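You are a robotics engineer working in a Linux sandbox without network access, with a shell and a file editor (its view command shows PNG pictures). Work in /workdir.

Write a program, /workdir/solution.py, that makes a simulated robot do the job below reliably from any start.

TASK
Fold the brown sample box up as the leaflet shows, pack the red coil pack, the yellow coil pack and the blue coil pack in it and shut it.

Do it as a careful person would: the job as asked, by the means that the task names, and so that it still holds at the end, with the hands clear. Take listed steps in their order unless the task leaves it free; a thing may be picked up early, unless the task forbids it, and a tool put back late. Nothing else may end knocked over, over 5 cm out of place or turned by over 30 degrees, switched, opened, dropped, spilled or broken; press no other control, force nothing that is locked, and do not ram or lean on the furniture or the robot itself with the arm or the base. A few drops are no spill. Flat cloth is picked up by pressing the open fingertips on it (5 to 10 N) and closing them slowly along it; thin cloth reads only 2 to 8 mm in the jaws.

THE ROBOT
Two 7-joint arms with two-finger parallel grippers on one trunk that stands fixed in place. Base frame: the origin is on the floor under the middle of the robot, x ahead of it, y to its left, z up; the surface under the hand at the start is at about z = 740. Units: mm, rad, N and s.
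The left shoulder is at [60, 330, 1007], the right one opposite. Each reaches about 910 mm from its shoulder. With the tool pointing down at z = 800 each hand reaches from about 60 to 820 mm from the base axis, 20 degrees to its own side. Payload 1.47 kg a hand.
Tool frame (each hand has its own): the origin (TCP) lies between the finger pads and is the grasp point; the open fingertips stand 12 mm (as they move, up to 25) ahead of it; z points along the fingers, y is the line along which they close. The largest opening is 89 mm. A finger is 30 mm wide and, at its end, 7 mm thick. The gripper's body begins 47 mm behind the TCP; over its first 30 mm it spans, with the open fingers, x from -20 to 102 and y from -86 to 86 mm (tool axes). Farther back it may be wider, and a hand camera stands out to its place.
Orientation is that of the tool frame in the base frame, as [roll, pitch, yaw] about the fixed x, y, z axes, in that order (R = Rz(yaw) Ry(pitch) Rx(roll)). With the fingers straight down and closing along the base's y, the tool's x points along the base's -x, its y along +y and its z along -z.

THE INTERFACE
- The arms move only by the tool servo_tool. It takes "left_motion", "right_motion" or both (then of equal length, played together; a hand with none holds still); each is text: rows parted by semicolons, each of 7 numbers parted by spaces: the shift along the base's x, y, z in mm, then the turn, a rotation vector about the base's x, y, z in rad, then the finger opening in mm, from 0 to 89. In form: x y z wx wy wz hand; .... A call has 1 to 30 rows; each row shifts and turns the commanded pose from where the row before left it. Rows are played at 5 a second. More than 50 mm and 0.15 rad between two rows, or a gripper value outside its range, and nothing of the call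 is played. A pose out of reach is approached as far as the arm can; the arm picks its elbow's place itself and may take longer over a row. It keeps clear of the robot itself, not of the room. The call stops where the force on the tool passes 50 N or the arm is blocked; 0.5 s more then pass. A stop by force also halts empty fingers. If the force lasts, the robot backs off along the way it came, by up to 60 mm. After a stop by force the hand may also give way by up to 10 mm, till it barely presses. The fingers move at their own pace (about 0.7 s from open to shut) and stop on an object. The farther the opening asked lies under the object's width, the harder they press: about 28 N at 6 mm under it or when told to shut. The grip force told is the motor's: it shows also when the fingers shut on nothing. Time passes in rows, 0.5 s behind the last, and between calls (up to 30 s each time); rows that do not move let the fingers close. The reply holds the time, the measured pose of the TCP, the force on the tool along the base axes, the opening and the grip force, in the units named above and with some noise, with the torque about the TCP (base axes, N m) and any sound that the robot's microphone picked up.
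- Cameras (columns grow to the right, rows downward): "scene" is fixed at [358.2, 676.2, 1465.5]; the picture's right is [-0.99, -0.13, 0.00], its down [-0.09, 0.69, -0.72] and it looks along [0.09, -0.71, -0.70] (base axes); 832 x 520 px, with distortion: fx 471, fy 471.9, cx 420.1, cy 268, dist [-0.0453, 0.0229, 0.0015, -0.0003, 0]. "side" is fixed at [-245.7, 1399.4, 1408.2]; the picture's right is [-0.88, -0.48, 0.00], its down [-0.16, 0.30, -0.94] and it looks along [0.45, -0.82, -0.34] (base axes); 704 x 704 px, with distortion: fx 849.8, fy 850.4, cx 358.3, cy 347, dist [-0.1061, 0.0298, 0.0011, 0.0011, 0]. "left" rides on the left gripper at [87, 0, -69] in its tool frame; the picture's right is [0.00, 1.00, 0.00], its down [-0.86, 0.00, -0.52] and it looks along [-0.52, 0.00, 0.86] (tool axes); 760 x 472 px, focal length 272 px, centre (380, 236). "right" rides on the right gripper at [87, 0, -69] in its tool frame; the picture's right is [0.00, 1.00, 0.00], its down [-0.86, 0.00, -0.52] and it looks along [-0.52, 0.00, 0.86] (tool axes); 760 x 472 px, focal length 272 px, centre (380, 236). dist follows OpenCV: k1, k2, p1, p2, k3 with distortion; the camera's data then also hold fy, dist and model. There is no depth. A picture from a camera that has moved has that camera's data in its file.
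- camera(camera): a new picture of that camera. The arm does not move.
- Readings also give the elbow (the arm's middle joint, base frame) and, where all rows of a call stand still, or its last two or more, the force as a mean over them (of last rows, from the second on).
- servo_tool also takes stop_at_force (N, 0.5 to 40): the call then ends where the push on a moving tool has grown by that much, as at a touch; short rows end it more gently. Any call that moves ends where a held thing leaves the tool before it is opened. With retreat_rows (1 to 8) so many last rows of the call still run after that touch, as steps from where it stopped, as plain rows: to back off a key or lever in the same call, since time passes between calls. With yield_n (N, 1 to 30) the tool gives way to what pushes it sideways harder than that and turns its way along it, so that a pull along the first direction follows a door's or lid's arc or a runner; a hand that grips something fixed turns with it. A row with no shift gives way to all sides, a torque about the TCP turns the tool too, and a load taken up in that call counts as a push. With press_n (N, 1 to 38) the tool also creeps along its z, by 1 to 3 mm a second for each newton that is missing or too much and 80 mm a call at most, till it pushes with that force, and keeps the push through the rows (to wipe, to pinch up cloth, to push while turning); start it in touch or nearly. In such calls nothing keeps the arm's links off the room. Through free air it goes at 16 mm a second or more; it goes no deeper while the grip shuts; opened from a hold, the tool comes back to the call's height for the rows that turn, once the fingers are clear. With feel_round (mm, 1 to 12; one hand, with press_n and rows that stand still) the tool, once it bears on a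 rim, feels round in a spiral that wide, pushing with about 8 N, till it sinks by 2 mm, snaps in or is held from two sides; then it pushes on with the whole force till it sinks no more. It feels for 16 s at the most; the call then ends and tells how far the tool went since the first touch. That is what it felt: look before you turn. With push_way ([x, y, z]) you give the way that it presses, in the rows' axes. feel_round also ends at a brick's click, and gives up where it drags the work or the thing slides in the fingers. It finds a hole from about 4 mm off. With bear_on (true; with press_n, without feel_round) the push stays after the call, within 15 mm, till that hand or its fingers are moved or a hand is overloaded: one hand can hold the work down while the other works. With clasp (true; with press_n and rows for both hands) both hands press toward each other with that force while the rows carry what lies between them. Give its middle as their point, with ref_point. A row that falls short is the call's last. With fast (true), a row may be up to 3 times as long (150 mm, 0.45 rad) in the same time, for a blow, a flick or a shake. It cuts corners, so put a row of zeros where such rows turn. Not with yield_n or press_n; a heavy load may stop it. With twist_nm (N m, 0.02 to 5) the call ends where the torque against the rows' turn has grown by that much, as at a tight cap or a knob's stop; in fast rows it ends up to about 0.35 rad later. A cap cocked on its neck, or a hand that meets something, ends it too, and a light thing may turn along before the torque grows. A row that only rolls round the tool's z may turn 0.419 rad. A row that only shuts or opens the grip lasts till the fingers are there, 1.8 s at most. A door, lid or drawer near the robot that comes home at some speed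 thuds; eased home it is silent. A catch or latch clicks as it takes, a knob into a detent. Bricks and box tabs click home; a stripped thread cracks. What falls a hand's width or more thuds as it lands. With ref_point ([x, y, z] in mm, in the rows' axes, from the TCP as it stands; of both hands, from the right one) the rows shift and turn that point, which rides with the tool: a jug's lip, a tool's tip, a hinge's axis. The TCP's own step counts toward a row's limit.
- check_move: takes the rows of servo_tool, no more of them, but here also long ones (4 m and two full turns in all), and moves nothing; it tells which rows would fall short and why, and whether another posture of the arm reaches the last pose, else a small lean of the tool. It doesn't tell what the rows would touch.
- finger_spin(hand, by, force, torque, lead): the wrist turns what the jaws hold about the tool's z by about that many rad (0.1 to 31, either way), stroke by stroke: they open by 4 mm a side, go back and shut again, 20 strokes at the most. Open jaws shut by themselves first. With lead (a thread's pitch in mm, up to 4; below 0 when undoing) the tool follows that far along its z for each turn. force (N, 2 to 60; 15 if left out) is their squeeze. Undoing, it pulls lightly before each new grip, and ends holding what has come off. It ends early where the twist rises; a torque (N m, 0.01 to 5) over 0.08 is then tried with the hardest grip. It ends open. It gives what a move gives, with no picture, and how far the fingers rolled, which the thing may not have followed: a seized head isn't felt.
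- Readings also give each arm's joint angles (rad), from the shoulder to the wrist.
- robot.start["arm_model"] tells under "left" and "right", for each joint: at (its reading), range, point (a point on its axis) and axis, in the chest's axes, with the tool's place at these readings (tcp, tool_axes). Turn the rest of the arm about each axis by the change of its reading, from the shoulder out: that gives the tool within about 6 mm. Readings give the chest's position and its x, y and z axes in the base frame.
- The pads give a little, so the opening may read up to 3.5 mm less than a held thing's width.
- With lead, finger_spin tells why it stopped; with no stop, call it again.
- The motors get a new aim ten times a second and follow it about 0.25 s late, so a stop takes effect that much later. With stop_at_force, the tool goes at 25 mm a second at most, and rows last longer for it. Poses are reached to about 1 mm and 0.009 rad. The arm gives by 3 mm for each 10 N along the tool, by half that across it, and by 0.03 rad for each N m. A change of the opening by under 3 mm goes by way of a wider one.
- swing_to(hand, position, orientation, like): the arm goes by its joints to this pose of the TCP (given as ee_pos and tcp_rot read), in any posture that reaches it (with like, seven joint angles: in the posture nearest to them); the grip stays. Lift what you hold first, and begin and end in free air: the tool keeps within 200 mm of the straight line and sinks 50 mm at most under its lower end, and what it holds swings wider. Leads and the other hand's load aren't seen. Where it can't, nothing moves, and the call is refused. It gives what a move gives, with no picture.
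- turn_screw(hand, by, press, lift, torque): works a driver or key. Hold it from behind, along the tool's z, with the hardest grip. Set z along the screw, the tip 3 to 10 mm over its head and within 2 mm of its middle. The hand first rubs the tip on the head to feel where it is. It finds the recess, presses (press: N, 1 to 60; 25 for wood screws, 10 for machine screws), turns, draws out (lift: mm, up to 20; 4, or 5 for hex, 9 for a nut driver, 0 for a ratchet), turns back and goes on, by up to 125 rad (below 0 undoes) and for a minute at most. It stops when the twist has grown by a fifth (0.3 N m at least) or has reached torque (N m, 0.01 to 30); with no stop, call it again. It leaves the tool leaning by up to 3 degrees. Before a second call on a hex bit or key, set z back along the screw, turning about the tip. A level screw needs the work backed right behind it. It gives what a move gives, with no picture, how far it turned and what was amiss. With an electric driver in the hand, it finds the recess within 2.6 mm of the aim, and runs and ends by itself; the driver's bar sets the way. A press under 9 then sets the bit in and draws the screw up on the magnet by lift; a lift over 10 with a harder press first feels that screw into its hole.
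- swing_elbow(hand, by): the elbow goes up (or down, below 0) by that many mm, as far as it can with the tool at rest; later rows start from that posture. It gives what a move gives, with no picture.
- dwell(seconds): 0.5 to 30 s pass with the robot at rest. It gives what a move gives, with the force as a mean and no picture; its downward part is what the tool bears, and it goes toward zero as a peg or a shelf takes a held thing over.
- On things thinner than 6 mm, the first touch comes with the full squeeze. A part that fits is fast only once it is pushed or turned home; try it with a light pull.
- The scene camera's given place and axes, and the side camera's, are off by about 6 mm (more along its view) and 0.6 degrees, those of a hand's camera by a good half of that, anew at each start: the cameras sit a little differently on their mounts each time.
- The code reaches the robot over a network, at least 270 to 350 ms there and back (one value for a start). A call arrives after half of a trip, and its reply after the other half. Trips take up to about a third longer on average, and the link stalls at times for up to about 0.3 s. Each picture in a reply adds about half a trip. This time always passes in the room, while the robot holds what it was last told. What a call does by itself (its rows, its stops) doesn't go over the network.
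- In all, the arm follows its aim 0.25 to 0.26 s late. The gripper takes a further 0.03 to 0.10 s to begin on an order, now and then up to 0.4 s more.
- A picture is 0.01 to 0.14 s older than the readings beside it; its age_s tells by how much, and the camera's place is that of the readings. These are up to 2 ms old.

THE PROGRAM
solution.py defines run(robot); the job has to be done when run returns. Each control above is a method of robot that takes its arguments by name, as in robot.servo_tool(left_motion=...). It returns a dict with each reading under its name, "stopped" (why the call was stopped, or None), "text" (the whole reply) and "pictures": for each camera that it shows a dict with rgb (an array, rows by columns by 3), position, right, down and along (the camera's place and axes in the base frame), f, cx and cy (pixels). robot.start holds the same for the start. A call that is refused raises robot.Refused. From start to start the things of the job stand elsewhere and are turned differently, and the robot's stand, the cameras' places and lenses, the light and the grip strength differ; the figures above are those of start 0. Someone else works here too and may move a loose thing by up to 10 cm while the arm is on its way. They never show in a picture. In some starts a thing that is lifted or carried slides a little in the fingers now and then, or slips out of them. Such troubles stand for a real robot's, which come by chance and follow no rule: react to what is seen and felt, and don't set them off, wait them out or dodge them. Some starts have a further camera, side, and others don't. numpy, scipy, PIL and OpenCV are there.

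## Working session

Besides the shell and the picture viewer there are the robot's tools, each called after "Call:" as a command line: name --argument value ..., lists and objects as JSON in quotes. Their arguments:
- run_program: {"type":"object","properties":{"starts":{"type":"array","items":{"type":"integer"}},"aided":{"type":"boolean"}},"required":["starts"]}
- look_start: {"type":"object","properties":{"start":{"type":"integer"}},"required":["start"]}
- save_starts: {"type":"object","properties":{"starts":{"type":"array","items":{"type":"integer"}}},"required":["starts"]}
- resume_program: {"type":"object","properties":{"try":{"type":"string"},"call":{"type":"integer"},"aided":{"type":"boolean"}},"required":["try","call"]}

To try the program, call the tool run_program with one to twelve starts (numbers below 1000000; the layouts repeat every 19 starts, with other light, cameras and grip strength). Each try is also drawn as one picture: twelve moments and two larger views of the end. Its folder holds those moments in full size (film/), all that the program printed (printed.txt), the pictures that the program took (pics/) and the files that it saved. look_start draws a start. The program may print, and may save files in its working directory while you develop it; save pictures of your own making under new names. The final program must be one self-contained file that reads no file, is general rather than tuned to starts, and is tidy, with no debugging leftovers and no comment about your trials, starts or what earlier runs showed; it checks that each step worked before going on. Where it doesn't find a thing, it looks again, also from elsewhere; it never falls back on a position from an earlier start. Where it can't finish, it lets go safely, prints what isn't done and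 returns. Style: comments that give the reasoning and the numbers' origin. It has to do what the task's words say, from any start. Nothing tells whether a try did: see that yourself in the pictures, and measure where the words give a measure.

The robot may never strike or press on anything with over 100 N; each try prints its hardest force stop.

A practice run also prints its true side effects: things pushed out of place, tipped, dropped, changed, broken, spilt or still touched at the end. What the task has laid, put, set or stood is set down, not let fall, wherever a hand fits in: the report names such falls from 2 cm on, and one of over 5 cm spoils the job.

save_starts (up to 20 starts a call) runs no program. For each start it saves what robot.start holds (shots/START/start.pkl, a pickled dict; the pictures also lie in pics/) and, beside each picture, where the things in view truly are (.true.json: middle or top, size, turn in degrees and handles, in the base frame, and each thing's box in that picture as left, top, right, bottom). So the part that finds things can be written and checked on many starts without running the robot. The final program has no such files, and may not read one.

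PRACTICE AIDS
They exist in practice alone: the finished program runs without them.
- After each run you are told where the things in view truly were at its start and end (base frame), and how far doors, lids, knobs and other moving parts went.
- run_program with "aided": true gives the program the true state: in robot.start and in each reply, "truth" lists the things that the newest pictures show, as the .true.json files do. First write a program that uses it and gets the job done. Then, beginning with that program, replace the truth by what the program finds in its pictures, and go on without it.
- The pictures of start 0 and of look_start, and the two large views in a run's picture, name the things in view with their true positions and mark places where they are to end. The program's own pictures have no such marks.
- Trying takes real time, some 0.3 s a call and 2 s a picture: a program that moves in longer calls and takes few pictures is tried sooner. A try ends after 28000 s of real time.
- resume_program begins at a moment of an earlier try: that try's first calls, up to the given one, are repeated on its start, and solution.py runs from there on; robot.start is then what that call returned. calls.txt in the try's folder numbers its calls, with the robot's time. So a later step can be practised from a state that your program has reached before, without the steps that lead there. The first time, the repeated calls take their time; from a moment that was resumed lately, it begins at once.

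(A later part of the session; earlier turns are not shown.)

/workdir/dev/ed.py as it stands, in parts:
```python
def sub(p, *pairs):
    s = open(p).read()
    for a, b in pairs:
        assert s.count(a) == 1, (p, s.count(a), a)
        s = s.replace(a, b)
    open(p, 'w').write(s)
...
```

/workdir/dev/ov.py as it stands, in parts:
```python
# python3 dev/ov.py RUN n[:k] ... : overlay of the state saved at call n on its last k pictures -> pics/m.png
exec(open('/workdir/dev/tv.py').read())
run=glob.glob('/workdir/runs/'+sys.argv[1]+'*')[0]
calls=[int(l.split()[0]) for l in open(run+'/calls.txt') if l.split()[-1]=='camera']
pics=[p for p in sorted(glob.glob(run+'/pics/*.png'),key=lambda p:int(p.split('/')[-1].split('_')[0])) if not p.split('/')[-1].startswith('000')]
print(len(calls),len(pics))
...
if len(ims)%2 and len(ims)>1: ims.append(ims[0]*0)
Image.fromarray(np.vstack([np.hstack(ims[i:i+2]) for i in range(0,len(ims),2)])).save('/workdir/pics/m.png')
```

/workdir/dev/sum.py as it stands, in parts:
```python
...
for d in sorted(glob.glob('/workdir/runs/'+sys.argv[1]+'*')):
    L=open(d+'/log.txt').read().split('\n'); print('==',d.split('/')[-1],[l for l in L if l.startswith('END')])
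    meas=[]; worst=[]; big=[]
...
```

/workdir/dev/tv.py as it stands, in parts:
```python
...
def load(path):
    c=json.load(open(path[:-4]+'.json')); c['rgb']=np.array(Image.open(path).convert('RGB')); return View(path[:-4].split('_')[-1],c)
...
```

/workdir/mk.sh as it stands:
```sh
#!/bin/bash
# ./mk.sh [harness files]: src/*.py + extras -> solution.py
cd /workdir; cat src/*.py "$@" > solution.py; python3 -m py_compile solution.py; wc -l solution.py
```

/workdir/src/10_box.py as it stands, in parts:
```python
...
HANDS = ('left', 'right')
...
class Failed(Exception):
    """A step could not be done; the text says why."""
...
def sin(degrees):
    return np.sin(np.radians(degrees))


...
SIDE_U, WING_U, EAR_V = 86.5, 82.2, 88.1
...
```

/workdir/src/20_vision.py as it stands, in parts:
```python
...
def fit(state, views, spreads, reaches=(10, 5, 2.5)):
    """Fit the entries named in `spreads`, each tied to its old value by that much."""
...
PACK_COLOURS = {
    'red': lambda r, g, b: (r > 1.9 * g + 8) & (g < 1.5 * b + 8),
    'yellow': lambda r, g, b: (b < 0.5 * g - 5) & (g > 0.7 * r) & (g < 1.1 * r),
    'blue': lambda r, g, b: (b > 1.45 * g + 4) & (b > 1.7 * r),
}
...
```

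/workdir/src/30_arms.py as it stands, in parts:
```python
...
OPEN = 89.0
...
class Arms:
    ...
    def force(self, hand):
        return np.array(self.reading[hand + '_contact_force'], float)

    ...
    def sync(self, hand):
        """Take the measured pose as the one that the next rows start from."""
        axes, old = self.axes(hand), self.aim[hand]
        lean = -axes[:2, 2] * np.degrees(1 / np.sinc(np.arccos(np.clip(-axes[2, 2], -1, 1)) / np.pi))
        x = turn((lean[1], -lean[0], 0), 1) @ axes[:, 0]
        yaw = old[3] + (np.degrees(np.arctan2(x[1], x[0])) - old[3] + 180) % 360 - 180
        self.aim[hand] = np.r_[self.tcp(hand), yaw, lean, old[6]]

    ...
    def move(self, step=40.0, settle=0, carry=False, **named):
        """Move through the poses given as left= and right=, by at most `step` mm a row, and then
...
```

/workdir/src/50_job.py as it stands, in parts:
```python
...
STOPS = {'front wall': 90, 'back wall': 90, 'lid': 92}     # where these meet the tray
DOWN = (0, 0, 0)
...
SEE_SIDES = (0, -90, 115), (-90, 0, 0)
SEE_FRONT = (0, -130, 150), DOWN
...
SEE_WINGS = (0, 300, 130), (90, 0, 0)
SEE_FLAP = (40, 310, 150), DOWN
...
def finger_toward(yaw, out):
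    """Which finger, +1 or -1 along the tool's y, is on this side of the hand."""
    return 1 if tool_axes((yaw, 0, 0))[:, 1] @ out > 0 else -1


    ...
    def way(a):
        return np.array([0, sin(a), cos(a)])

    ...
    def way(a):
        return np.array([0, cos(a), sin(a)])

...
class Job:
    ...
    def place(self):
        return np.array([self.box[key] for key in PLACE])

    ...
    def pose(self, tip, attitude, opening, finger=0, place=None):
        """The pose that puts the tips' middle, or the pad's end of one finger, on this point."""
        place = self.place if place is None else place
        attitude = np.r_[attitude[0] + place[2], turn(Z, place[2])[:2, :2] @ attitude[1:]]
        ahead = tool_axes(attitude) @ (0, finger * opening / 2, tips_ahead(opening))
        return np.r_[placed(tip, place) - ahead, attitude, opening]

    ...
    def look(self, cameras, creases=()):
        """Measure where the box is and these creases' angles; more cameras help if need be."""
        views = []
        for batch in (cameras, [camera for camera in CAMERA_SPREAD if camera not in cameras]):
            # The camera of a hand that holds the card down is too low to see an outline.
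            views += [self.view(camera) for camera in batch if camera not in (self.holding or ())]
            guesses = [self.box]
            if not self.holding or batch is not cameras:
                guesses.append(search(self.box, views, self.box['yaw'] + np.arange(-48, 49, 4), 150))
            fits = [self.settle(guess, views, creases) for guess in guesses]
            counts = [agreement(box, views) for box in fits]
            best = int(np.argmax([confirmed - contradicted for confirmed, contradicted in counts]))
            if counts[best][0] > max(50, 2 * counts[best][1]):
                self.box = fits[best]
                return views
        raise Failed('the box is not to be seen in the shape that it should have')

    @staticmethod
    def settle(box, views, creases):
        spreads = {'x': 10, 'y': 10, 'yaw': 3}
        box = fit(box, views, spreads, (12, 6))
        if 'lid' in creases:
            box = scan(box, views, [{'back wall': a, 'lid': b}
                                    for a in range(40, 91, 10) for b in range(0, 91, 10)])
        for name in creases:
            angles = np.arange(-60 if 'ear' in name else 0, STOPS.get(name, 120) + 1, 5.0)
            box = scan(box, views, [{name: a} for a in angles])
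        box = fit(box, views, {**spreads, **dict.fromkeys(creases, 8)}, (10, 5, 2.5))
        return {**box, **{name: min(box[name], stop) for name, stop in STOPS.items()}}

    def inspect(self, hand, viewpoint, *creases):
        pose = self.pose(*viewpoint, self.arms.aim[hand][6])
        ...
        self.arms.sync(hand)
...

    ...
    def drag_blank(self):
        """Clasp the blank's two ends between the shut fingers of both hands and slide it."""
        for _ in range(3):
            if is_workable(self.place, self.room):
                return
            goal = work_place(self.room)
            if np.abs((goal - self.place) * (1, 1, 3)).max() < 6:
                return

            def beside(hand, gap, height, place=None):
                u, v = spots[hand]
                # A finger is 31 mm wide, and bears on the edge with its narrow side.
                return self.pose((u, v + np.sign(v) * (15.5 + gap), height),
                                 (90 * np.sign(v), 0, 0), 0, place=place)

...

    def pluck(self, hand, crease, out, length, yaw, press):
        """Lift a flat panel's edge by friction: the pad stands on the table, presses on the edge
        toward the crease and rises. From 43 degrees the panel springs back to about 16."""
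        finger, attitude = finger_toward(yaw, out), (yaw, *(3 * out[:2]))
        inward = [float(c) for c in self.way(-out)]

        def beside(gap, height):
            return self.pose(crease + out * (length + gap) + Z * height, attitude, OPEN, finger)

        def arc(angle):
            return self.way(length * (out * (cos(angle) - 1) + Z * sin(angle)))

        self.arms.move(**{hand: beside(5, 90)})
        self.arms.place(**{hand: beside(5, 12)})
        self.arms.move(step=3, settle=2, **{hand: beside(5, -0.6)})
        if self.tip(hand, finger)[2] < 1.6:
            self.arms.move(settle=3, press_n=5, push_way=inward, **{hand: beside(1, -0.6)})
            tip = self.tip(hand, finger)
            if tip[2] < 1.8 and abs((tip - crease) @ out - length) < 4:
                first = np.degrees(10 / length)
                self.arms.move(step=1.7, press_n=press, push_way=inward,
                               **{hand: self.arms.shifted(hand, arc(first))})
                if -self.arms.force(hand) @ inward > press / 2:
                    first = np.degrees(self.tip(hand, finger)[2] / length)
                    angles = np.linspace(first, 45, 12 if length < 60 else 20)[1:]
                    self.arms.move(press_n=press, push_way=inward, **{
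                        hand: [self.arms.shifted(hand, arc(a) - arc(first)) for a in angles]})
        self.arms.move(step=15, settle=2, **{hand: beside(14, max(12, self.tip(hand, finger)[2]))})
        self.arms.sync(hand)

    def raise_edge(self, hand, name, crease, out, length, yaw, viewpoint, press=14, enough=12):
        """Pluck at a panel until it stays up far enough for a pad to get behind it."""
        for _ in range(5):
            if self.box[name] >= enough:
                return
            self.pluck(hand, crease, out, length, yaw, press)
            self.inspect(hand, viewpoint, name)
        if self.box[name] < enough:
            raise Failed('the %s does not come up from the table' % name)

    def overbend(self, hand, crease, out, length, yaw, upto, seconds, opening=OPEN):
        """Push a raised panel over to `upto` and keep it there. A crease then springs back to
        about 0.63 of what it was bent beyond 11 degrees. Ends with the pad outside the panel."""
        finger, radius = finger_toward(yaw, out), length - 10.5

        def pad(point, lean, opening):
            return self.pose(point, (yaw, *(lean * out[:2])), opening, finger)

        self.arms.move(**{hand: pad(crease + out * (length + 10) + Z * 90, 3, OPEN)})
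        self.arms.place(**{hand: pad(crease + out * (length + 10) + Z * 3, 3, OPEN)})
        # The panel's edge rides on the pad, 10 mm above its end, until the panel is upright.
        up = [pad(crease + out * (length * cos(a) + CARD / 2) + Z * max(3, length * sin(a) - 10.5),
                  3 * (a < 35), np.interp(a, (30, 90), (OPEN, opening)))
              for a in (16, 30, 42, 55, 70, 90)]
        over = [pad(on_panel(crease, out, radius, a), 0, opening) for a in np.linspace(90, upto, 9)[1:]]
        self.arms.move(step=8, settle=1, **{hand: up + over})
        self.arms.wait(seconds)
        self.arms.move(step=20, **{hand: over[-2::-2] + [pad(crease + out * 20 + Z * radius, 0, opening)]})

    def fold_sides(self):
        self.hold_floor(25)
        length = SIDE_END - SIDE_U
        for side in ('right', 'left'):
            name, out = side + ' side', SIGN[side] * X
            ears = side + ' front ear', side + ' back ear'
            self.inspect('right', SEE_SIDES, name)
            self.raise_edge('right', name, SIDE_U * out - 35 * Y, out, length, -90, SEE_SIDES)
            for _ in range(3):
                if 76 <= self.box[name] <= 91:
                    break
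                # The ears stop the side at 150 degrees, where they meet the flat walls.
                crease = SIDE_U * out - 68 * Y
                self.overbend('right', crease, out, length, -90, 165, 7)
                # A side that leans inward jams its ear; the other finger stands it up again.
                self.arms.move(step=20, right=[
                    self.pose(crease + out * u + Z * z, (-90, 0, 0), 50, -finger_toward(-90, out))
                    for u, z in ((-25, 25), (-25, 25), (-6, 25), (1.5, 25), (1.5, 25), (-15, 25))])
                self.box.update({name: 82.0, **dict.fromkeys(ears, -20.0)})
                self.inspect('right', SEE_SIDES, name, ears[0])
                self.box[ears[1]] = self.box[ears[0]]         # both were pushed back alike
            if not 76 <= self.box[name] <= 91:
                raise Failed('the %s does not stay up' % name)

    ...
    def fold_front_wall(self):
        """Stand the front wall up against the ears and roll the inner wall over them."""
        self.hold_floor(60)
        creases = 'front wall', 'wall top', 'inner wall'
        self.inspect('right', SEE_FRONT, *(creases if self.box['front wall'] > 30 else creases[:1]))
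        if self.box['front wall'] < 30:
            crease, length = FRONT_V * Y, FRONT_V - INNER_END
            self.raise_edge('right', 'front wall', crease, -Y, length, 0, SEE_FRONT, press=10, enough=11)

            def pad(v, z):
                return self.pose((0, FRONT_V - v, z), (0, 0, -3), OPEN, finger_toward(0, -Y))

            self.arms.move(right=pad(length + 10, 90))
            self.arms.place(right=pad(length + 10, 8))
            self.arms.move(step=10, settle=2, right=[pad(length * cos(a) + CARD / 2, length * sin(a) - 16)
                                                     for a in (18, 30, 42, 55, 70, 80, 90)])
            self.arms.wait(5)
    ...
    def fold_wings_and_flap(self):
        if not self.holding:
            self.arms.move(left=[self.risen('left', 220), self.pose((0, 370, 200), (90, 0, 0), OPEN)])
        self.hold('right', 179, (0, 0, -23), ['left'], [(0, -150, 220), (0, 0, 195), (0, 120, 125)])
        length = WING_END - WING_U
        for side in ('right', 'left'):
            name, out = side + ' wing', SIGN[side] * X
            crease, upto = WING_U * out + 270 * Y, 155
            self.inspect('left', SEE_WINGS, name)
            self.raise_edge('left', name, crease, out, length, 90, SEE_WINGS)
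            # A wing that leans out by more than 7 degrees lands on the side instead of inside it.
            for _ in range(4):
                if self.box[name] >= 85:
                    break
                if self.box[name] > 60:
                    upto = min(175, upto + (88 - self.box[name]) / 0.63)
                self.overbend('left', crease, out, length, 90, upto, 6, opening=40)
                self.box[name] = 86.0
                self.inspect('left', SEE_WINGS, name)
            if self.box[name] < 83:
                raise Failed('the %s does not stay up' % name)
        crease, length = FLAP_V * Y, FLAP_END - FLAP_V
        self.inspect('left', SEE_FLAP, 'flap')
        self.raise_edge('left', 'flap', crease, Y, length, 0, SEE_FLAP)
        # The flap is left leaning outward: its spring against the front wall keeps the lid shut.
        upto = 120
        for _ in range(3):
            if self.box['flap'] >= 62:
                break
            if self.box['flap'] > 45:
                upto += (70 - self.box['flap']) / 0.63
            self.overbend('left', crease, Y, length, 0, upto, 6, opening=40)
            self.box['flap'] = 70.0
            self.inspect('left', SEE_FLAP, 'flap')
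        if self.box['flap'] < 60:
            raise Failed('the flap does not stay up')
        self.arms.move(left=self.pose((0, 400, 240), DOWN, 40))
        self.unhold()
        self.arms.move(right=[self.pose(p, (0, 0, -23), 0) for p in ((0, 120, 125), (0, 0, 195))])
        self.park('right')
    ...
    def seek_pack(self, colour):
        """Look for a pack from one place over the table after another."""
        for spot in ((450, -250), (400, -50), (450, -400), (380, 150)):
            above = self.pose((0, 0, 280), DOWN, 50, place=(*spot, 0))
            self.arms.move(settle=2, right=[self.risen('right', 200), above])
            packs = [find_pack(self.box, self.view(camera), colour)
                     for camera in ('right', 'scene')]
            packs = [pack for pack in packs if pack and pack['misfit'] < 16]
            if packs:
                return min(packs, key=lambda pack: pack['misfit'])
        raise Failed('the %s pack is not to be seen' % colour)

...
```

```bash
cd /workdir && grep -n "PACK" runs/028_start26/log.txt | head -10 | cut -c1-160; cat dev/tv.py; python3 - <<'EOF'
exec(open('/workdir/dev/tv.py').read())
run='/workdir/runs/028_start26'
calls=[int(l.split()[0]) for l in open(run+'/calls.txt') if l.split()[-1]=='camera']
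pics=[p for p in sorted(glob.glob(run+'/pics/*.png'),key=lambda p:int(p.split('/')[-1].split('_')[0])) if not p.split('/')[-1].startswith('000')]
ns=[int(l.split()[1]) for l in open(run+'/log.txt') if l.startswith('PACK')][:6]
ims=[]
for n in (ns[0],ns[1],ns[4],ns[5]):
    p=pics[calls.index(n)]; v=load(p); im=np.clip(v.rgb,0,255).astype(np.uint8).copy()
    m=PACK_COLOURS['red'](*np.moveaxis(v.rgb,-1,0)); im[m]=(255,0,255); print(n,p,m.sum())
    ims.append(cv2.resize(im,(760,472)))
Image.fromarray(np.vstack([np.hstack(ims[i:i+2]) for i in (0,2)])).save('/workdir/pics/m.png')
EOF
```

```text
347:PACK 367 right red (557 -360 180) local [ 177. -489.] base 6 w34 m25.0 ([600.0, -359.0, 757.0], -2.0, 0)
348:PACK 368 scene red (623 -366 170) local [ 243. -494.] base 3 w34 m29.9 ([600.0, -359.0, 757.0], -2.0, 0)
350:PACK 370 right red (537 -321 -80) local [ 157. -450.] base 6 w34 m47.3 ([600.0, -359.0, 757.0], -2.0, 0)
351:PACK 371 scene red (623 -366 170) local [ 243. -494.] base 3 w34 m29.9 ([600.0, -359.0, 757.0], -2.0, 0)
353:PACK 373 right red (564 -359 181) local [ 184. -487.] base 6 w34 m22.8 ([600.0, -359.0, 757.0], -2.0, 0)
354:PACK 374 scene red (622 -366 170) local [ 243. -493.] base 3 w34 m29.9 ([600.0, -359.0, 757.0], -2.0, 0)
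356:PACK 376 right red None ([600.0, -359.0, 757.0], -2.0, 0)
357:PACK 377 scene red None ([600.0, -359.0, 757.0], -2.0, 0)
364:PACK 383 right red (559 -360 180) local [ 179. -489.] base 6 w34 m23.8 ([600.0, -359.0, 757.0], -2.0, 0)
365:PACK 384 scene red (624 -366 170) local [ 244. -494.] base 3 w34 m30.5 ([600.0, -359.0, 757.0], -2.0, 0)
import sys,json,glob,pickle,time
from PIL import Image
exec(''.join(open(f).read() for f in sorted(glob.glob('/workdir/src/[12]*.py'))))
def load(path):
    c=json.load(open(path[:-4]+'.json')); c['rgb']=np.array(Image.open(path).convert('RGB')); return View(path[:-4].split('_')[-1],c)
def truth(s):
    T={}
    for f in glob.glob(f'/workdir/shots/{s}/pics/*.true.json'):
        for t in json.load(open(f))['things']: T[t['name'].replace('brown sample box','box').replace('box ','')]=t
    return T
def draw(state,v,k=1):
    im=cv2.resize(np.clip(v.rgb,0,255).astype(np.uint8),None,fx=k,fy=k,interpolation=cv2.INTER_CUBIC)
    for p in silhouette(state,v)[2]: cv2.circle(im,tuple(int(x) for x in (p+.5)*k),1,(255,0,255),-1)
    return im
367 /workdir/runs/028_start26/pics/414_right.png 1241
368 /workdir/runs/028_start26/pics/415_scene.png 262
373 /workdir/runs/028_start26/pics/420_right.png 1103
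374 /workdir/runs/028_start26/pics/421_scene.png 258
```

View /workdir/pics/m.png

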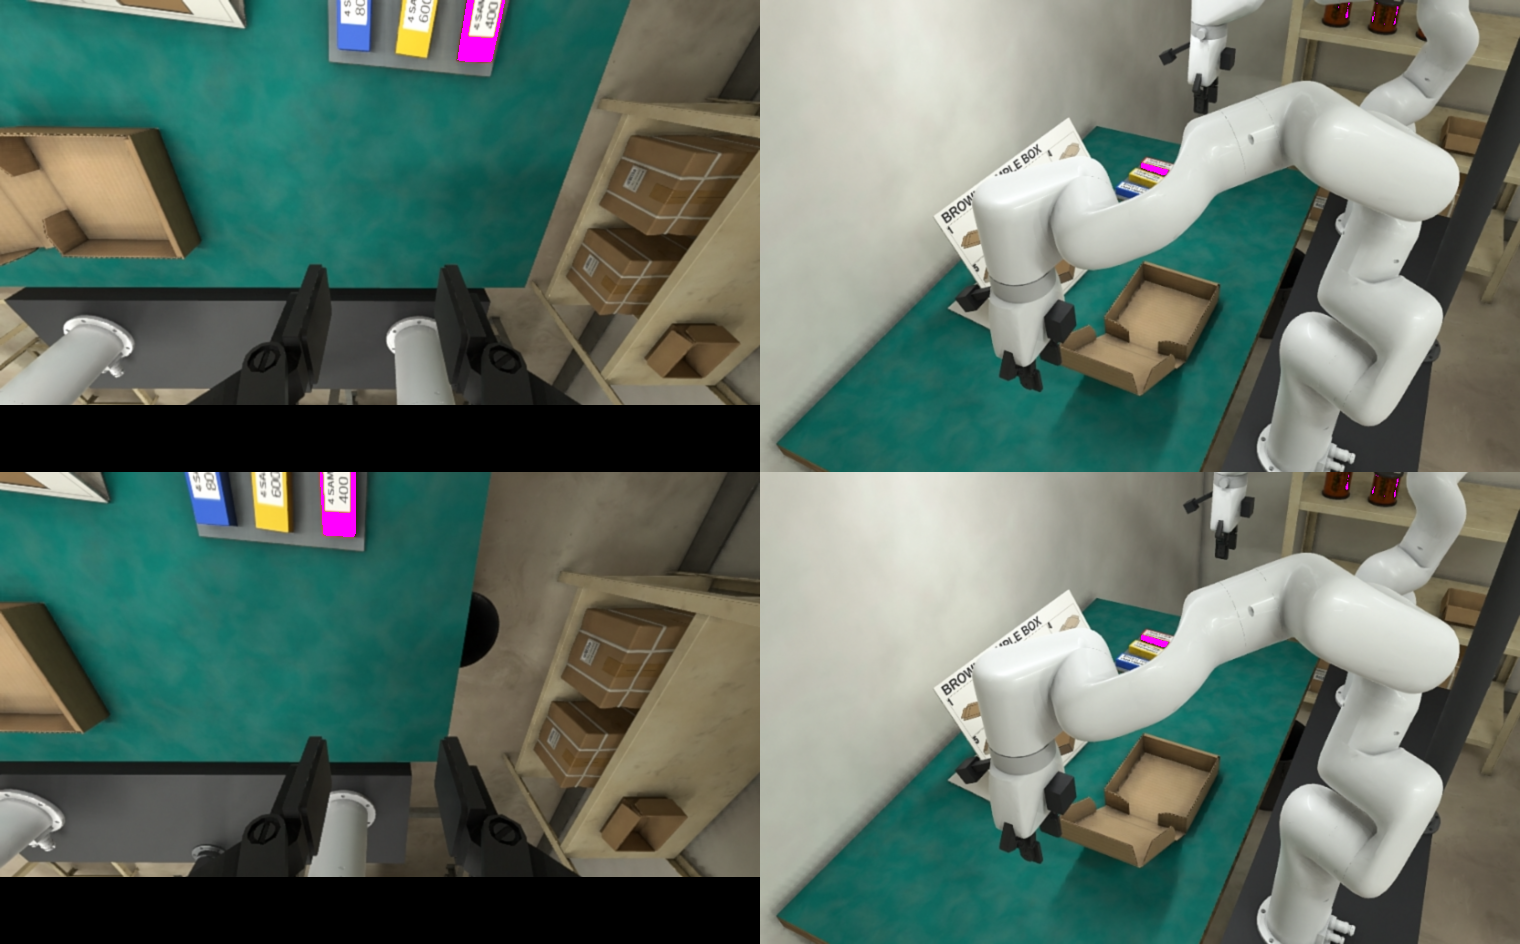

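```bash
cd /workdir && grep -B9 -A4 "passed its limit" runs/028_start23/log.txt | cut -c1-250; grep -h "drag_blank" runs/02[78]*/log.txt | grep -v "!" | awk '{print $3,$4,$5,$7,$8}' | grep -E "drag_blank:91[5-9]|drag_blank:90[5-9]|drag_blank:91[0-4]" | sort | uniq | awk -F: '{print $2}' | sort -n | tail -60 | cut -c1-120; grep -n "step=12, settle=2" solution.py
```

```text
LOOK 23 t49 lr (421.2 64.8 28.6) (168, 2) err u0.9 v0.7 yaw-0.4  | 
  24 t52 drag_blank:899 l(46.1,372.9,36.7) F(0.3,0.6,-0.2) o0 r(-105.6,-168.5,33.3) F(0.4,-0.0,0.4) o0 |  
  25 t54 drag_blank:899 l(45.3,371.7,34.9) F(0.1,-0.4,-0.2) o0 r(-105.2,-170.0,35.4) F(0.6,-0.3,-0.1) o0 |  
  26 t55 drag_blank:899 l(44.6,371.4,33.9) F(-0.3,0.1,0.1) o0 r(-104.5,-169.9,35.2) F(0.5,-0.4,-0.6) o0 |  
  27 t57 drag_blank:900 l(44.9,370.9,1.0) F(-0.1,0.0,1.2) o0 r(-104.2,-170.4,1.3) F(0.5,-0.2,0.7) o0 |  
  28 t59 drag_blank:905 l(44.7,366.1,0.5) F(0.2,-0.0,0.8) o0 r(-104.6,-164.1,0.9) F(0.0,-0.1,0.0) o0 |  
  29 t61 drag_blank:905 l(45.5,365.6,0.9) F(1.5,2.1,-0.8) o0 r(-105.1,-163.5,0.9) F(-1.0,-3.0,-0.3) o0 |  
  30 t63 drag_blank:905 l(44.9,365.0,0.9) F(1.4,3.9,0.8) o0 r(-104.3,-164.7,0.9) F(-1.0,-3.8,1.1) o0 |  
  31 t64 drag_blank:905 l(44.5,364.4,0.9) F(1.1,6.0,0.3) o0 r(-105.3,-165.1,1.3) F(-2.2,-6.2,0.6) o0 |  
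  32 t66 drag_blank:913 l(63.2,367.6,-0.1) F(0.4,1.4,-0.3) o0 r(-110.9,-155.2,1.0) F(-0.2,0.1,-0.7) o0 |  ! stopped in row 4 (left hand): the force on the tool passed its limit at 50 N (the readings are from after the 
FAILED the hand ran against something
  33 t68 let_go:870 l(64.5,367.6,58.9) F(-0.2,-0.4,0.1) o0 |  
  34 t70 let_go:870 r(-109.6,-153.3,61.6) F(0.2,-0.1,0.4) o0 |  
  35 t74 park:856 l(-1.7,400.4,282.0) F(-0.9,0.3,0.2) o40 |  
905 l(-0.8,365.7,1.8) F(-0.1,3.3,-0.2) r(71.5,-207.2,0.5) F(-0.6,-2.7,1.4)
905 l(-0.8,365.7,1.8) F(-0.4,3.0,0.2) r(71.5,-207.2,0.4) F(-0.1,-3.9,2.0)
905 l(-1.1,365.6,1.6) F(0.3,1.9,-0.5) r(71.3,-207.4,1.3) F(0.7,-1.9,0.7)
905 l(-1.7,365.6,1.8) F(-0.5,4.9,-0.5) r(71.5,-207.2,0.4) F(0.2,-4.9,2.7)
905 l(0.0,366.1,0.4) F(1.1,0.4,0.9) r(19.1,-207.0,0.2) F(-0.4,0.0,-0.1)
905 l(0.3,365.8,0.4) F(-0.3,4.0,-0.2) r(18.9,-207.3,0.2) F(1.3,-4.0,1.5)
905 l(0.4,367.5,0.2) F(-0.4,-0.9,0.6) r(18.8,-208.4,0.2) F(0.0,-0.2,0.3)
905 l(0.6,365.9,0.3) F(0.1,3.1,-0.1) r(18.8,-207.2,0.2) F(-1.5,-3.6,0.4)
905 l(0.7,365.4,0.5) F(-0.3,5.8,0.1) r(19.3,-207.6,0.2) F(-0.5,-5.5,2.3)
905 l(0.7,365.7,0.3) F(-0.5,2.1,0.1) r(18.7,-207.4,0.2) F(0.5,-1.8,0.2)
905 l(1.4,365.1,0.4) F(0.4,2.3,0.2) r(1.1,-208.1,1.3) F(1.0,-3.0,0.6)
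905 l(1.6,364.8,0.9) F(0.2,3.5,0.9) r(1.3,-208.1,1.1) F(-1.3,-5.0,1.2)
905 l(1.6,365.0,0.1) F(0.0,-0.1,0.5) r(1.6,-208.7,1.0) F(0.8,0.3,-0.2)
905 l(1.6,365.4,0.2) F(-0.3,0.4,0.1) r(1.6,-207.8,1.5) F(0.1,-0.6,-0.1)
905 l(1.8,365.6,1.4) F(0.3,5.2,-0.4) r(-0.0,-207.7,1.2) F(0.6,-5.0,-0.1)
905 l(44.5,364.4,0.9) F(1.1,6.0,0.3) r(-105.3,-165.1,1.3) F(-2.2,-6.2,0.6)
905 l(44.7,366.1,0.5) F(0.2,-0.0,0.8) r(-104.6,-164.1,0.9) F(0.0,-0.1,0.0)
905 l(44.9,365.0,0.9) F(1.4,3.9,0.8) r(-104.3,-164.7,0.9) F(-1.0,-3.8,1.1)
905 l(44.9,366.2,2.1) F(1.5,4.3,-0.6) r(-104.8,-162.0,0.3) F(-0.2,-4.9,2.7)
905 l(45.0,366.1,1.5) F(-0.0,3.3,0.1) r(-104.3,-162.4,0.3) F(-0.4,-1.9,2.0)
905 l(45.1,366.1,1.2) F(0.9,1.7,-0.3) r(-104.2,-162.3,0.3) F(-1.1,-2.4,0.7)
905 l(45.2,366.5,1.0) F(0.1,0.5,-0.4) r(-104.4,-162.9,0.2) F(0.2,-0.6,-0.8)
905 l(45.3,366.4,1.0) F(-0.3,-0.1,-0.7) r(-104.4,-162.9,0.2) F(-0.1,-0.2,-0.6)
905 l(45.4,366.2,1.1) F(2.3,3.9,0.0) r(-104.6,-162.1,0.3) F(-0.1,-4.5,2.4)
905 l(45.5,365.5,0.4) F(-0.1,-0.2,0.7) r(0.7,-207.8,0.5) F(-0.2,-0.7,0.0)
905 l(45.5,365.6,0.9) F(1.5,2.1,-0.8) r(-105.1,-163.5,0.9) F(-1.0,-3.0,-0.3)
905 l(45.6,365.3,0.5) F(-1.2,4.0,-0.2) r(0.9,-207.6,0.5) F(0.2,-3.8,1.3)
905 l(45.7,365.0,0.5) F(-0.5,1.8,-0.3) r(0.9,-207.9,0.5) F(-0.7,-3.1,0.9)
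905 l(45.7,365.1,0.5) F(0.6,2.7,0.6) r(0.6,-207.7,0.5) F(0.6,-2.3,0.3)
905 l(45.8,365.5,0.6) F(0.6,1.4,-0.6) r(-106.0,-163.8,0.1) F(-0.1,-1.7,-0.5)
905 l(46.2,365.2,0.6) F(0.8,3.0,-1.2) r(-106.1,-163.9,0.0) F(-0.8,-3.4,1.7)
905 l(46.2,365.2,0.9) F(1.4,5.3,0.4) r(-106.1,-163.9,0.0) F(-2.1,-5.2,4.0)
905 l(46.6,365.0,0.6) F(0.0,4.3,-0.6) r(1.0,-207.7,0.5) F(-1.0,-4.8,0.0)
908 l(-133.1,334.8,0.1) F(-1.2,6.7,-0.2) r(0.7,-222.2,0.0) F(1.8,-5.7,1.2)
908 l(190.1,410.5,0.7) F(2.3,3.3,0.3) r(-131.1,-65.9,0.4) F(-2.5,-3.6,-0.5)
908 l(196.6,257.8,0.1) F(1.9,4.4,1.3) r(-135.7,-211.6,0.1) F(-3.6,-4.1,0.4)
911 l(-0.4,372.8,1.8) F(-0.3,0.3,0.2) r(-0.9,-213.4,1.5) F(0.0,-0.1,-0.5)
911 l(45.7,371.3,1.2) F(0.0,0.6,0.1) r(0.7,-212.4,2.5) F(0.0,0.2,-0.1)
911 l(47.0,372.5,2.6) F(0.3,-0.4,0.1) r(-0.1,-213.0,2.8) F(-0.3,0.5,-0.8)
912 l(-0.1,373.4,149.5) F(0.1,0.3,0.0) r(-1.7,-213.6,150.4) F(-0.2,0.5,0.7)
912 l(46.1,372.5,148.2) F(0.7,0.7,0.2) r(1.4,-215.7,152.3) F(-0.2,-0.4,-0.1)
912 l(46.3,373.2,150.7) F(-0.6,0.8,0.7) r(-0.3,-212.1,152.9) F(0.0,-0.2,-0.5)
913 l(-147.6,414.3,0.6) F(-0.4,3.8,-0.5) r(-30.4,-146.3,0.1) F(1.3,-4.3,2.3)
913 l(-185.1,302.8,0.8) F(-2.8,4.6,0.3) r(174.3,-149.1,-0.2) F(3.0,-5.3,0.8)
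913 l(-95.1,384.7,1.9) F(-0.2,3.9,0.0) r(-141.7,-161.5,0.1) F(0.5,-4.4,1.3)
913 l(196.1,273.1,1.4) F(1.9,4.6,-1.3) r(-137.0,-195.1,0.2) F(-1.8,-4.2,1.2)
913 l(219.5,365.6,0.7) F(1.2,1.4,0.1) r(-144.8,-46.2,0.0) F(-1.5,-3.5,3.1)
913 l(60.5,296.6,1.6) F(0.6,6.1,0.3) r(-67.2,-262.1,-0.1) F(-0.9,-4.4,1.3)
916 l(-0.0,371.9,0.1) F(-0.5,0.1,-0.1) r(1.0,-215.6,3.4) F(-0.6,-0.8,-0.4)
916 l(-0.3,372.9,2.3) F(-1.1,-0.8,-0.7) r(19.2,-214.5,1.5) F(-0.5,-0.2,0.2)
916 l(-0.7,370.7,1.9) F(0.4,0.1,0.3) r(71.1,-212.7,1.9) F(0.5,-0.8,0.6)
916 l(44.6,372.2,2.6) F(0.3,0.4,0.6) r(-104.3,-169.2,1.9) F(-0.2,0.0,-0.1)
916 l(45.8,371.7,2.1) F(0.5,0.2,0.0) r(-105.2,-169.8,1.6) F(-0.4,-1.0,-0.3)
916 l(46.1,372.7,2.3) F(-1.1,-0.5,-0.3) r(0.6,-212.1,2.7) F(-0.4,0.5,-0.8)
917 l(-3.1,372.8,149.6) F(-0.4,-0.1,0.3) r(71.1,-214.0,149.7) F(0.1,0.1,0.1)
917 l(0.6,373.5,150.3) F(-0.5,-0.3,-0.2) r(17.9,-214.3,149.4) F(0.2,-0.6,0.1)
917 l(1.6,369.6,150.7) F(0.3,-0.7,-0.9) r(-0.7,-215.8,149.5) F(0.1,-0.1,0.7)
917 l(43.6,371.7,150.1) F(0.6,-0.1,0.6) r(-105.3,-170.2,150.4) F(-0.7,0.9,-0.8)
917 l(45.4,370.1,149.1) F(0.6,0.6,0.6) r(-105.0,-170.2,151.0) F(0.0,0.3,0.4)
917 l(46.0,371.1,148.5) F(0.1,0.1,-0.3) r(-0.1,-214.3,148.7) F(1.0,0.4,-0.3)
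913:            self.arms.move(step=12, settle=2, **{
```

```bash
cd /workdir && sed -n 1,100p runs/028_start5/log.txt | grep -E "LOOK|FAILED" | cut -c1-150; N=$(sed -n 1,84p runs/028_start5/log.txt | grep -E "LOOK.* ls=.*\|" | grep -E "ls=6" | head -1 | cut -d' ' -f2); echo $N; python3 dev/ov.py 028_start5 $N 23:2 37:1
```

```text
LOOK 23 t50 lr (468.8 231.6 31.0) (210, 4) err u-0.3 v0.2 yaw0.0  | 
LOOK 37 t78 lr (450.8 199.4 -0.1) (403, 4) err u0.6 v-0.1 yaw-0.1  | 
LOOK 41 t86 rl (450.7 199.4 -0.1) (375, 25) err u0.5 v0.1 yaw-0.1  | 
LOOK 47 t98 r (450.6 199.4 -0.0) (198, 4) err u0.1 v0.1 yaw-0.0 rs=0.1 | 
LOOK 57 t117 r (449.7 198.6 -0.8) (196, 5) err u0.3 v0.0 yaw0.2 rs=19.6 | rs=19
LOOK 67 t144 r (450.0 198.6 -0.8) (175, 2) err u0.2 v-0.0 yaw0.2 rs=86.2 rfe=-10.0 | rbe=-10 rfe=-10 rs=85
LOOK 69 t147 r (450.0 198.7 -0.8) (150, 12) err u-0.2 v0.1 yaw0.2 ls=64.4 | rbe=-10 rfe=-10 rs=85
LOOK 79 t173 r (450.4 198.7 -0.8) (181, 2) err u0.0 v-0.0 yaw0.2 ls=-0.6 lfe=0.8 | rbe=-10 rfe=-10 rs=85
LOOK 89 t200 r (451.0 199.2 -0.8) (176, 3) err u0.2 v0.1 yaw0.2 ls=-0.8 lfe=0.7 | rbe=-10 rfe=-10 rs=85
LOOK 98 t226 r (451.3 199.3 -0.8) (175, 4) err u-0.1 v-0.1 yaw0.2 ls=-0.8 lfe=0.9 | rbe=-10 rfe=-10 rs=85
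FAILED the left side does not stay up
LOOK 107 t249 rl (451.2 199.2 -0.9) (362, 23) err u-0.0 v-0.1 yaw0.1  | rbe=-10 rfe=-10 rs=85
LOOK 113 t260 r (451.2 199.2 -0.9) (197, 2) err u-0.2 v-0.1 yaw0.1 rs=86.0 | rbe=-10 rfe=-10 rs=85
LOOK 115 t263 r (451.4 199.4 -0.9) (199, 2) err u-0.0 v-0.0 yaw0.1 ls=-0.6 | rbe=-10 rfe=-10 rs=85
69
67 67
```

View /workdir/pics/m.png

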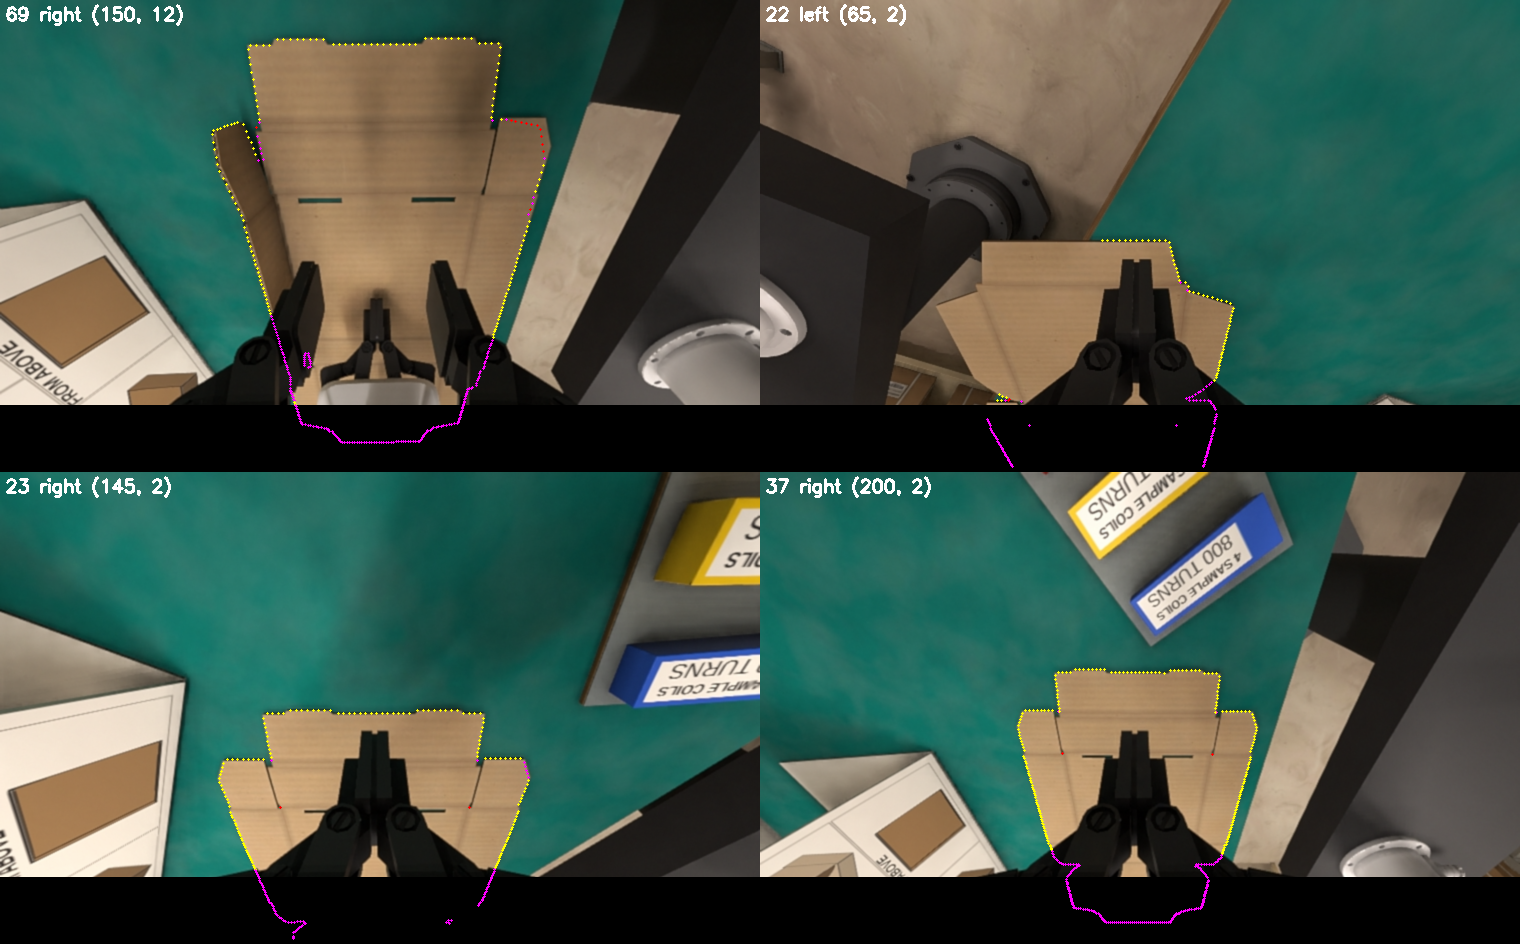

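```bash
cd /workdir && cat dev/ed.py
python3 - <<'EOF'
exec(open('/workdir/dev/ed.py').read())
p='/workdir/src/50_job.py'
s=open(p).read()
a=s.index('    def pluck('); b=s.index('    def overbend(')
s=s[:a]+'''    def pluck(self, hand, crease, out, length, yaw, press):
        """Lift a flat panel's edge by friction: the pad stands on the table, presses on the edge
        toward the crease and rises. From 45 degrees the panel springs back to about 18.

        The card would slip off the pad's very end as it tilts, so once it is clear of the table
        the pad rolls by 14 degrees, which takes one of its corners 3.6 mm below the edge."""
        finger = finger_toward(yaw, out)
        away = Y * sin(yaw) if yaw else -X                # from the holding hand, or the leaflet
        pressing = dict(press_n=press, push_way=[float(c) for c in self.way(-out)])

        def pad(point, roll=0):
            return self.pose(crease + point, (yaw, *(3 * out + roll * away)[:2]), OPEN, finger)

        def beside(gap, height):
            return pad(out * (length + gap) + Z * height)

        def along_arc(heights, rolls):
            poses = np.array([pad(out * np.sqrt(length ** 2 - z ** 2) + Z * z, roll)
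                              for z, roll in zip(heights, rolls)])
            self.arms.move(**{hand: poses[1:] - poses[0] + self.arms.aim[hand]}, **pressing)

        self.arms.move(**{hand: beside(5, 90)})
        self.arms.place(**{hand: beside(5, 12)})
        self.arms.move(step=3, settle=2, **{hand: beside(5, -0.6)})
        if self.tip(hand, finger)[2] < 1.6:
            self.arms.move(settle=3, **{hand: beside(1, -0.6)}, **{**pressing, 'press_n': 5})
            tip = self.tip(hand, finger)
            if tip[2] < 1.8 and abs((tip - crease) @ out - length) < 4:
                along_arc([0, 1.5, 3, 5, 7, 9, 9, 9, 9, 9], [0, 0, 0, 0, 0, 0, 3.5, 7, 10.5, 14])
                if self.arms.force(hand) @ self.way(out) > press / 2:
                    heights = np.linspace(self.tip(hand, finger)[2], length * sin(45), 14)
                    along_arc(heights, [14] * len(heights))
        self.arms.move(step=15, settle=2, **{hand: beside(14, max(12, self.tip(hand, finger)[2]))})
        self.arms.sync(hand)

    def raise_edge(self, hand, name, crease, out, length, yaw, viewpoint, press=14):
        """Pluck at a panel until it stays up far enough for a pad to get behind it."""
        for _ in range(5):
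            if self.box[name] >= 11:
                return
            self.pluck(hand, crease, out, length, yaw, press)
            self.inspect(hand, viewpoint, name)
        if self.box[name] < 11:
            raise Failed('the %s does not come up from the table' % name)

'''+s[b:]
open(p,'w').write(s)
sub(p,
("""            self.raise_edge('right', name, SIDE_U * out - 35 * Y, out, length, -90, SEE_SIDES)
            for _ in range(3):
                if 76 <= self.box[name] <= 91:
                    break
""","""            for _ in range(3):
                if 76 <= self.box[name] <= 91:
                    break
                self.raise_edge('right', name, SIDE_U * out - 35 * Y, out, length, -90, SEE_SIDES)
"""),
("""            self.raise_edge('right', 'front wall', crease, -Y, length, 0, SEE_FRONT, press=10, enough=11)
""","""            # Pressed harder than 7 N, the two outer creases curl while the wall stays down.
            self.raise_edge('right', 'front wall', crease, -Y, length, 0, SEE_FRONT, press=7)
"""),
("""            self.raise_edge('left', name, crease, out, length, 90, SEE_WINGS)
""",""),
("""                    break
                if self.box[name] > 60:
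""","""                    break
                self.raise_edge('left', name, crease, out, length, 90, SEE_WINGS)
                if self.box[name] > 60:
"""),
("""        self.raise_edge('left', 'flap', crease, Y, length, 0, SEE_FLAP)
""",""),
("""                break
            if self.box['flap'] > 45:
""","""                break
            self.raise_edge('left', 'flap', crease, Y, length, 0, SEE_FLAP)
            if self.box['flap'] > 45:
"""),
("""            fits = [self.settle(guess, views, creases) for guess in guesses]
""","""            fits = [box for guess in guesses for box in self.readings(guess, views, creases)]
"""),
("""    def settle(box, views, creases):
        spreads = {'x': 10, 'y': 10, 'yaw': 3}
        box = fit(box, views, spreads, (12, 6))
""","""    def readings(box, views, creases):
        \"\"\"Fits from the expected angles and from the best of all: a panel's edge can hide the
        same strip of table at two angles, and only the rest of its outline tells which is true.\"\"\"
        spreads = {'x': 10, 'y': 10, 'yaw': 3}
        expected = box = fit(box, views, spreads, (12, 6))
"""),
("""        box = fit(box, views, {**spreads, **dict.fromkeys(creases, 8)}, (10, 5, 2.5))
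        return {**box, **{name: min(box[name], stop) for name, stop in STOPS.items()}}
""","""        for guess in (expected, box) if creases else (box,):
            box = fit(guess, views, {**spreads, **dict.fromkeys(creases, 8)})
            yield {**box, **{name: min(box[name], stop) for name, stop in STOPS.items()}}
"""),
("""            self.arms.move(step=12, settle=2, **{
                hand: [beside(hand, gap, 0.2, place) for place in path] for hand in HANDS})
""","""            # Slowly, because a fingertip that grazes the table at speed stubs on it.
            self.arms.move(step=5, settle=2, **{
                hand: [beside(hand, gap, 0.5, place) for place in path] for hand in HANDS})
"""),
("""        \"\"\"Look for a pack from one place over the table after another.\"\"\"
        for spot in ((450, -250), (400, -50), (450, -400), (380, 150)):
            above = self.pose((0, 0, 280), DOWN, 50, place=(*spot, 0))
""","""        \"\"\"Look for a pack from one place over the table after another. The hand leans back, so
        that its camera looks straight down and sees the table's whole depth.\"\"\"
        for spot in ((480, -280), (420, -80), (520, -420), (400, 150)):
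            above = self.pose((0, 0, 280), (0, -22, 0), OPEN, place=(*spot, 0))
"""),
)
EOF
./mk.sh dev/harness.py
```

```text
def sub(p, *pairs):
    s = open(p).read()
    for a, b in pairs:
        assert s.count(a) == 1, (p, s.count(a), a)
        s = s.replace(a, b)
    open(p, 'w').write(s)
def between(p, a, b):
    s = open(p).read(); i = s.index(a); return s[i:s.index(b, i)]
1496 solution.py
```

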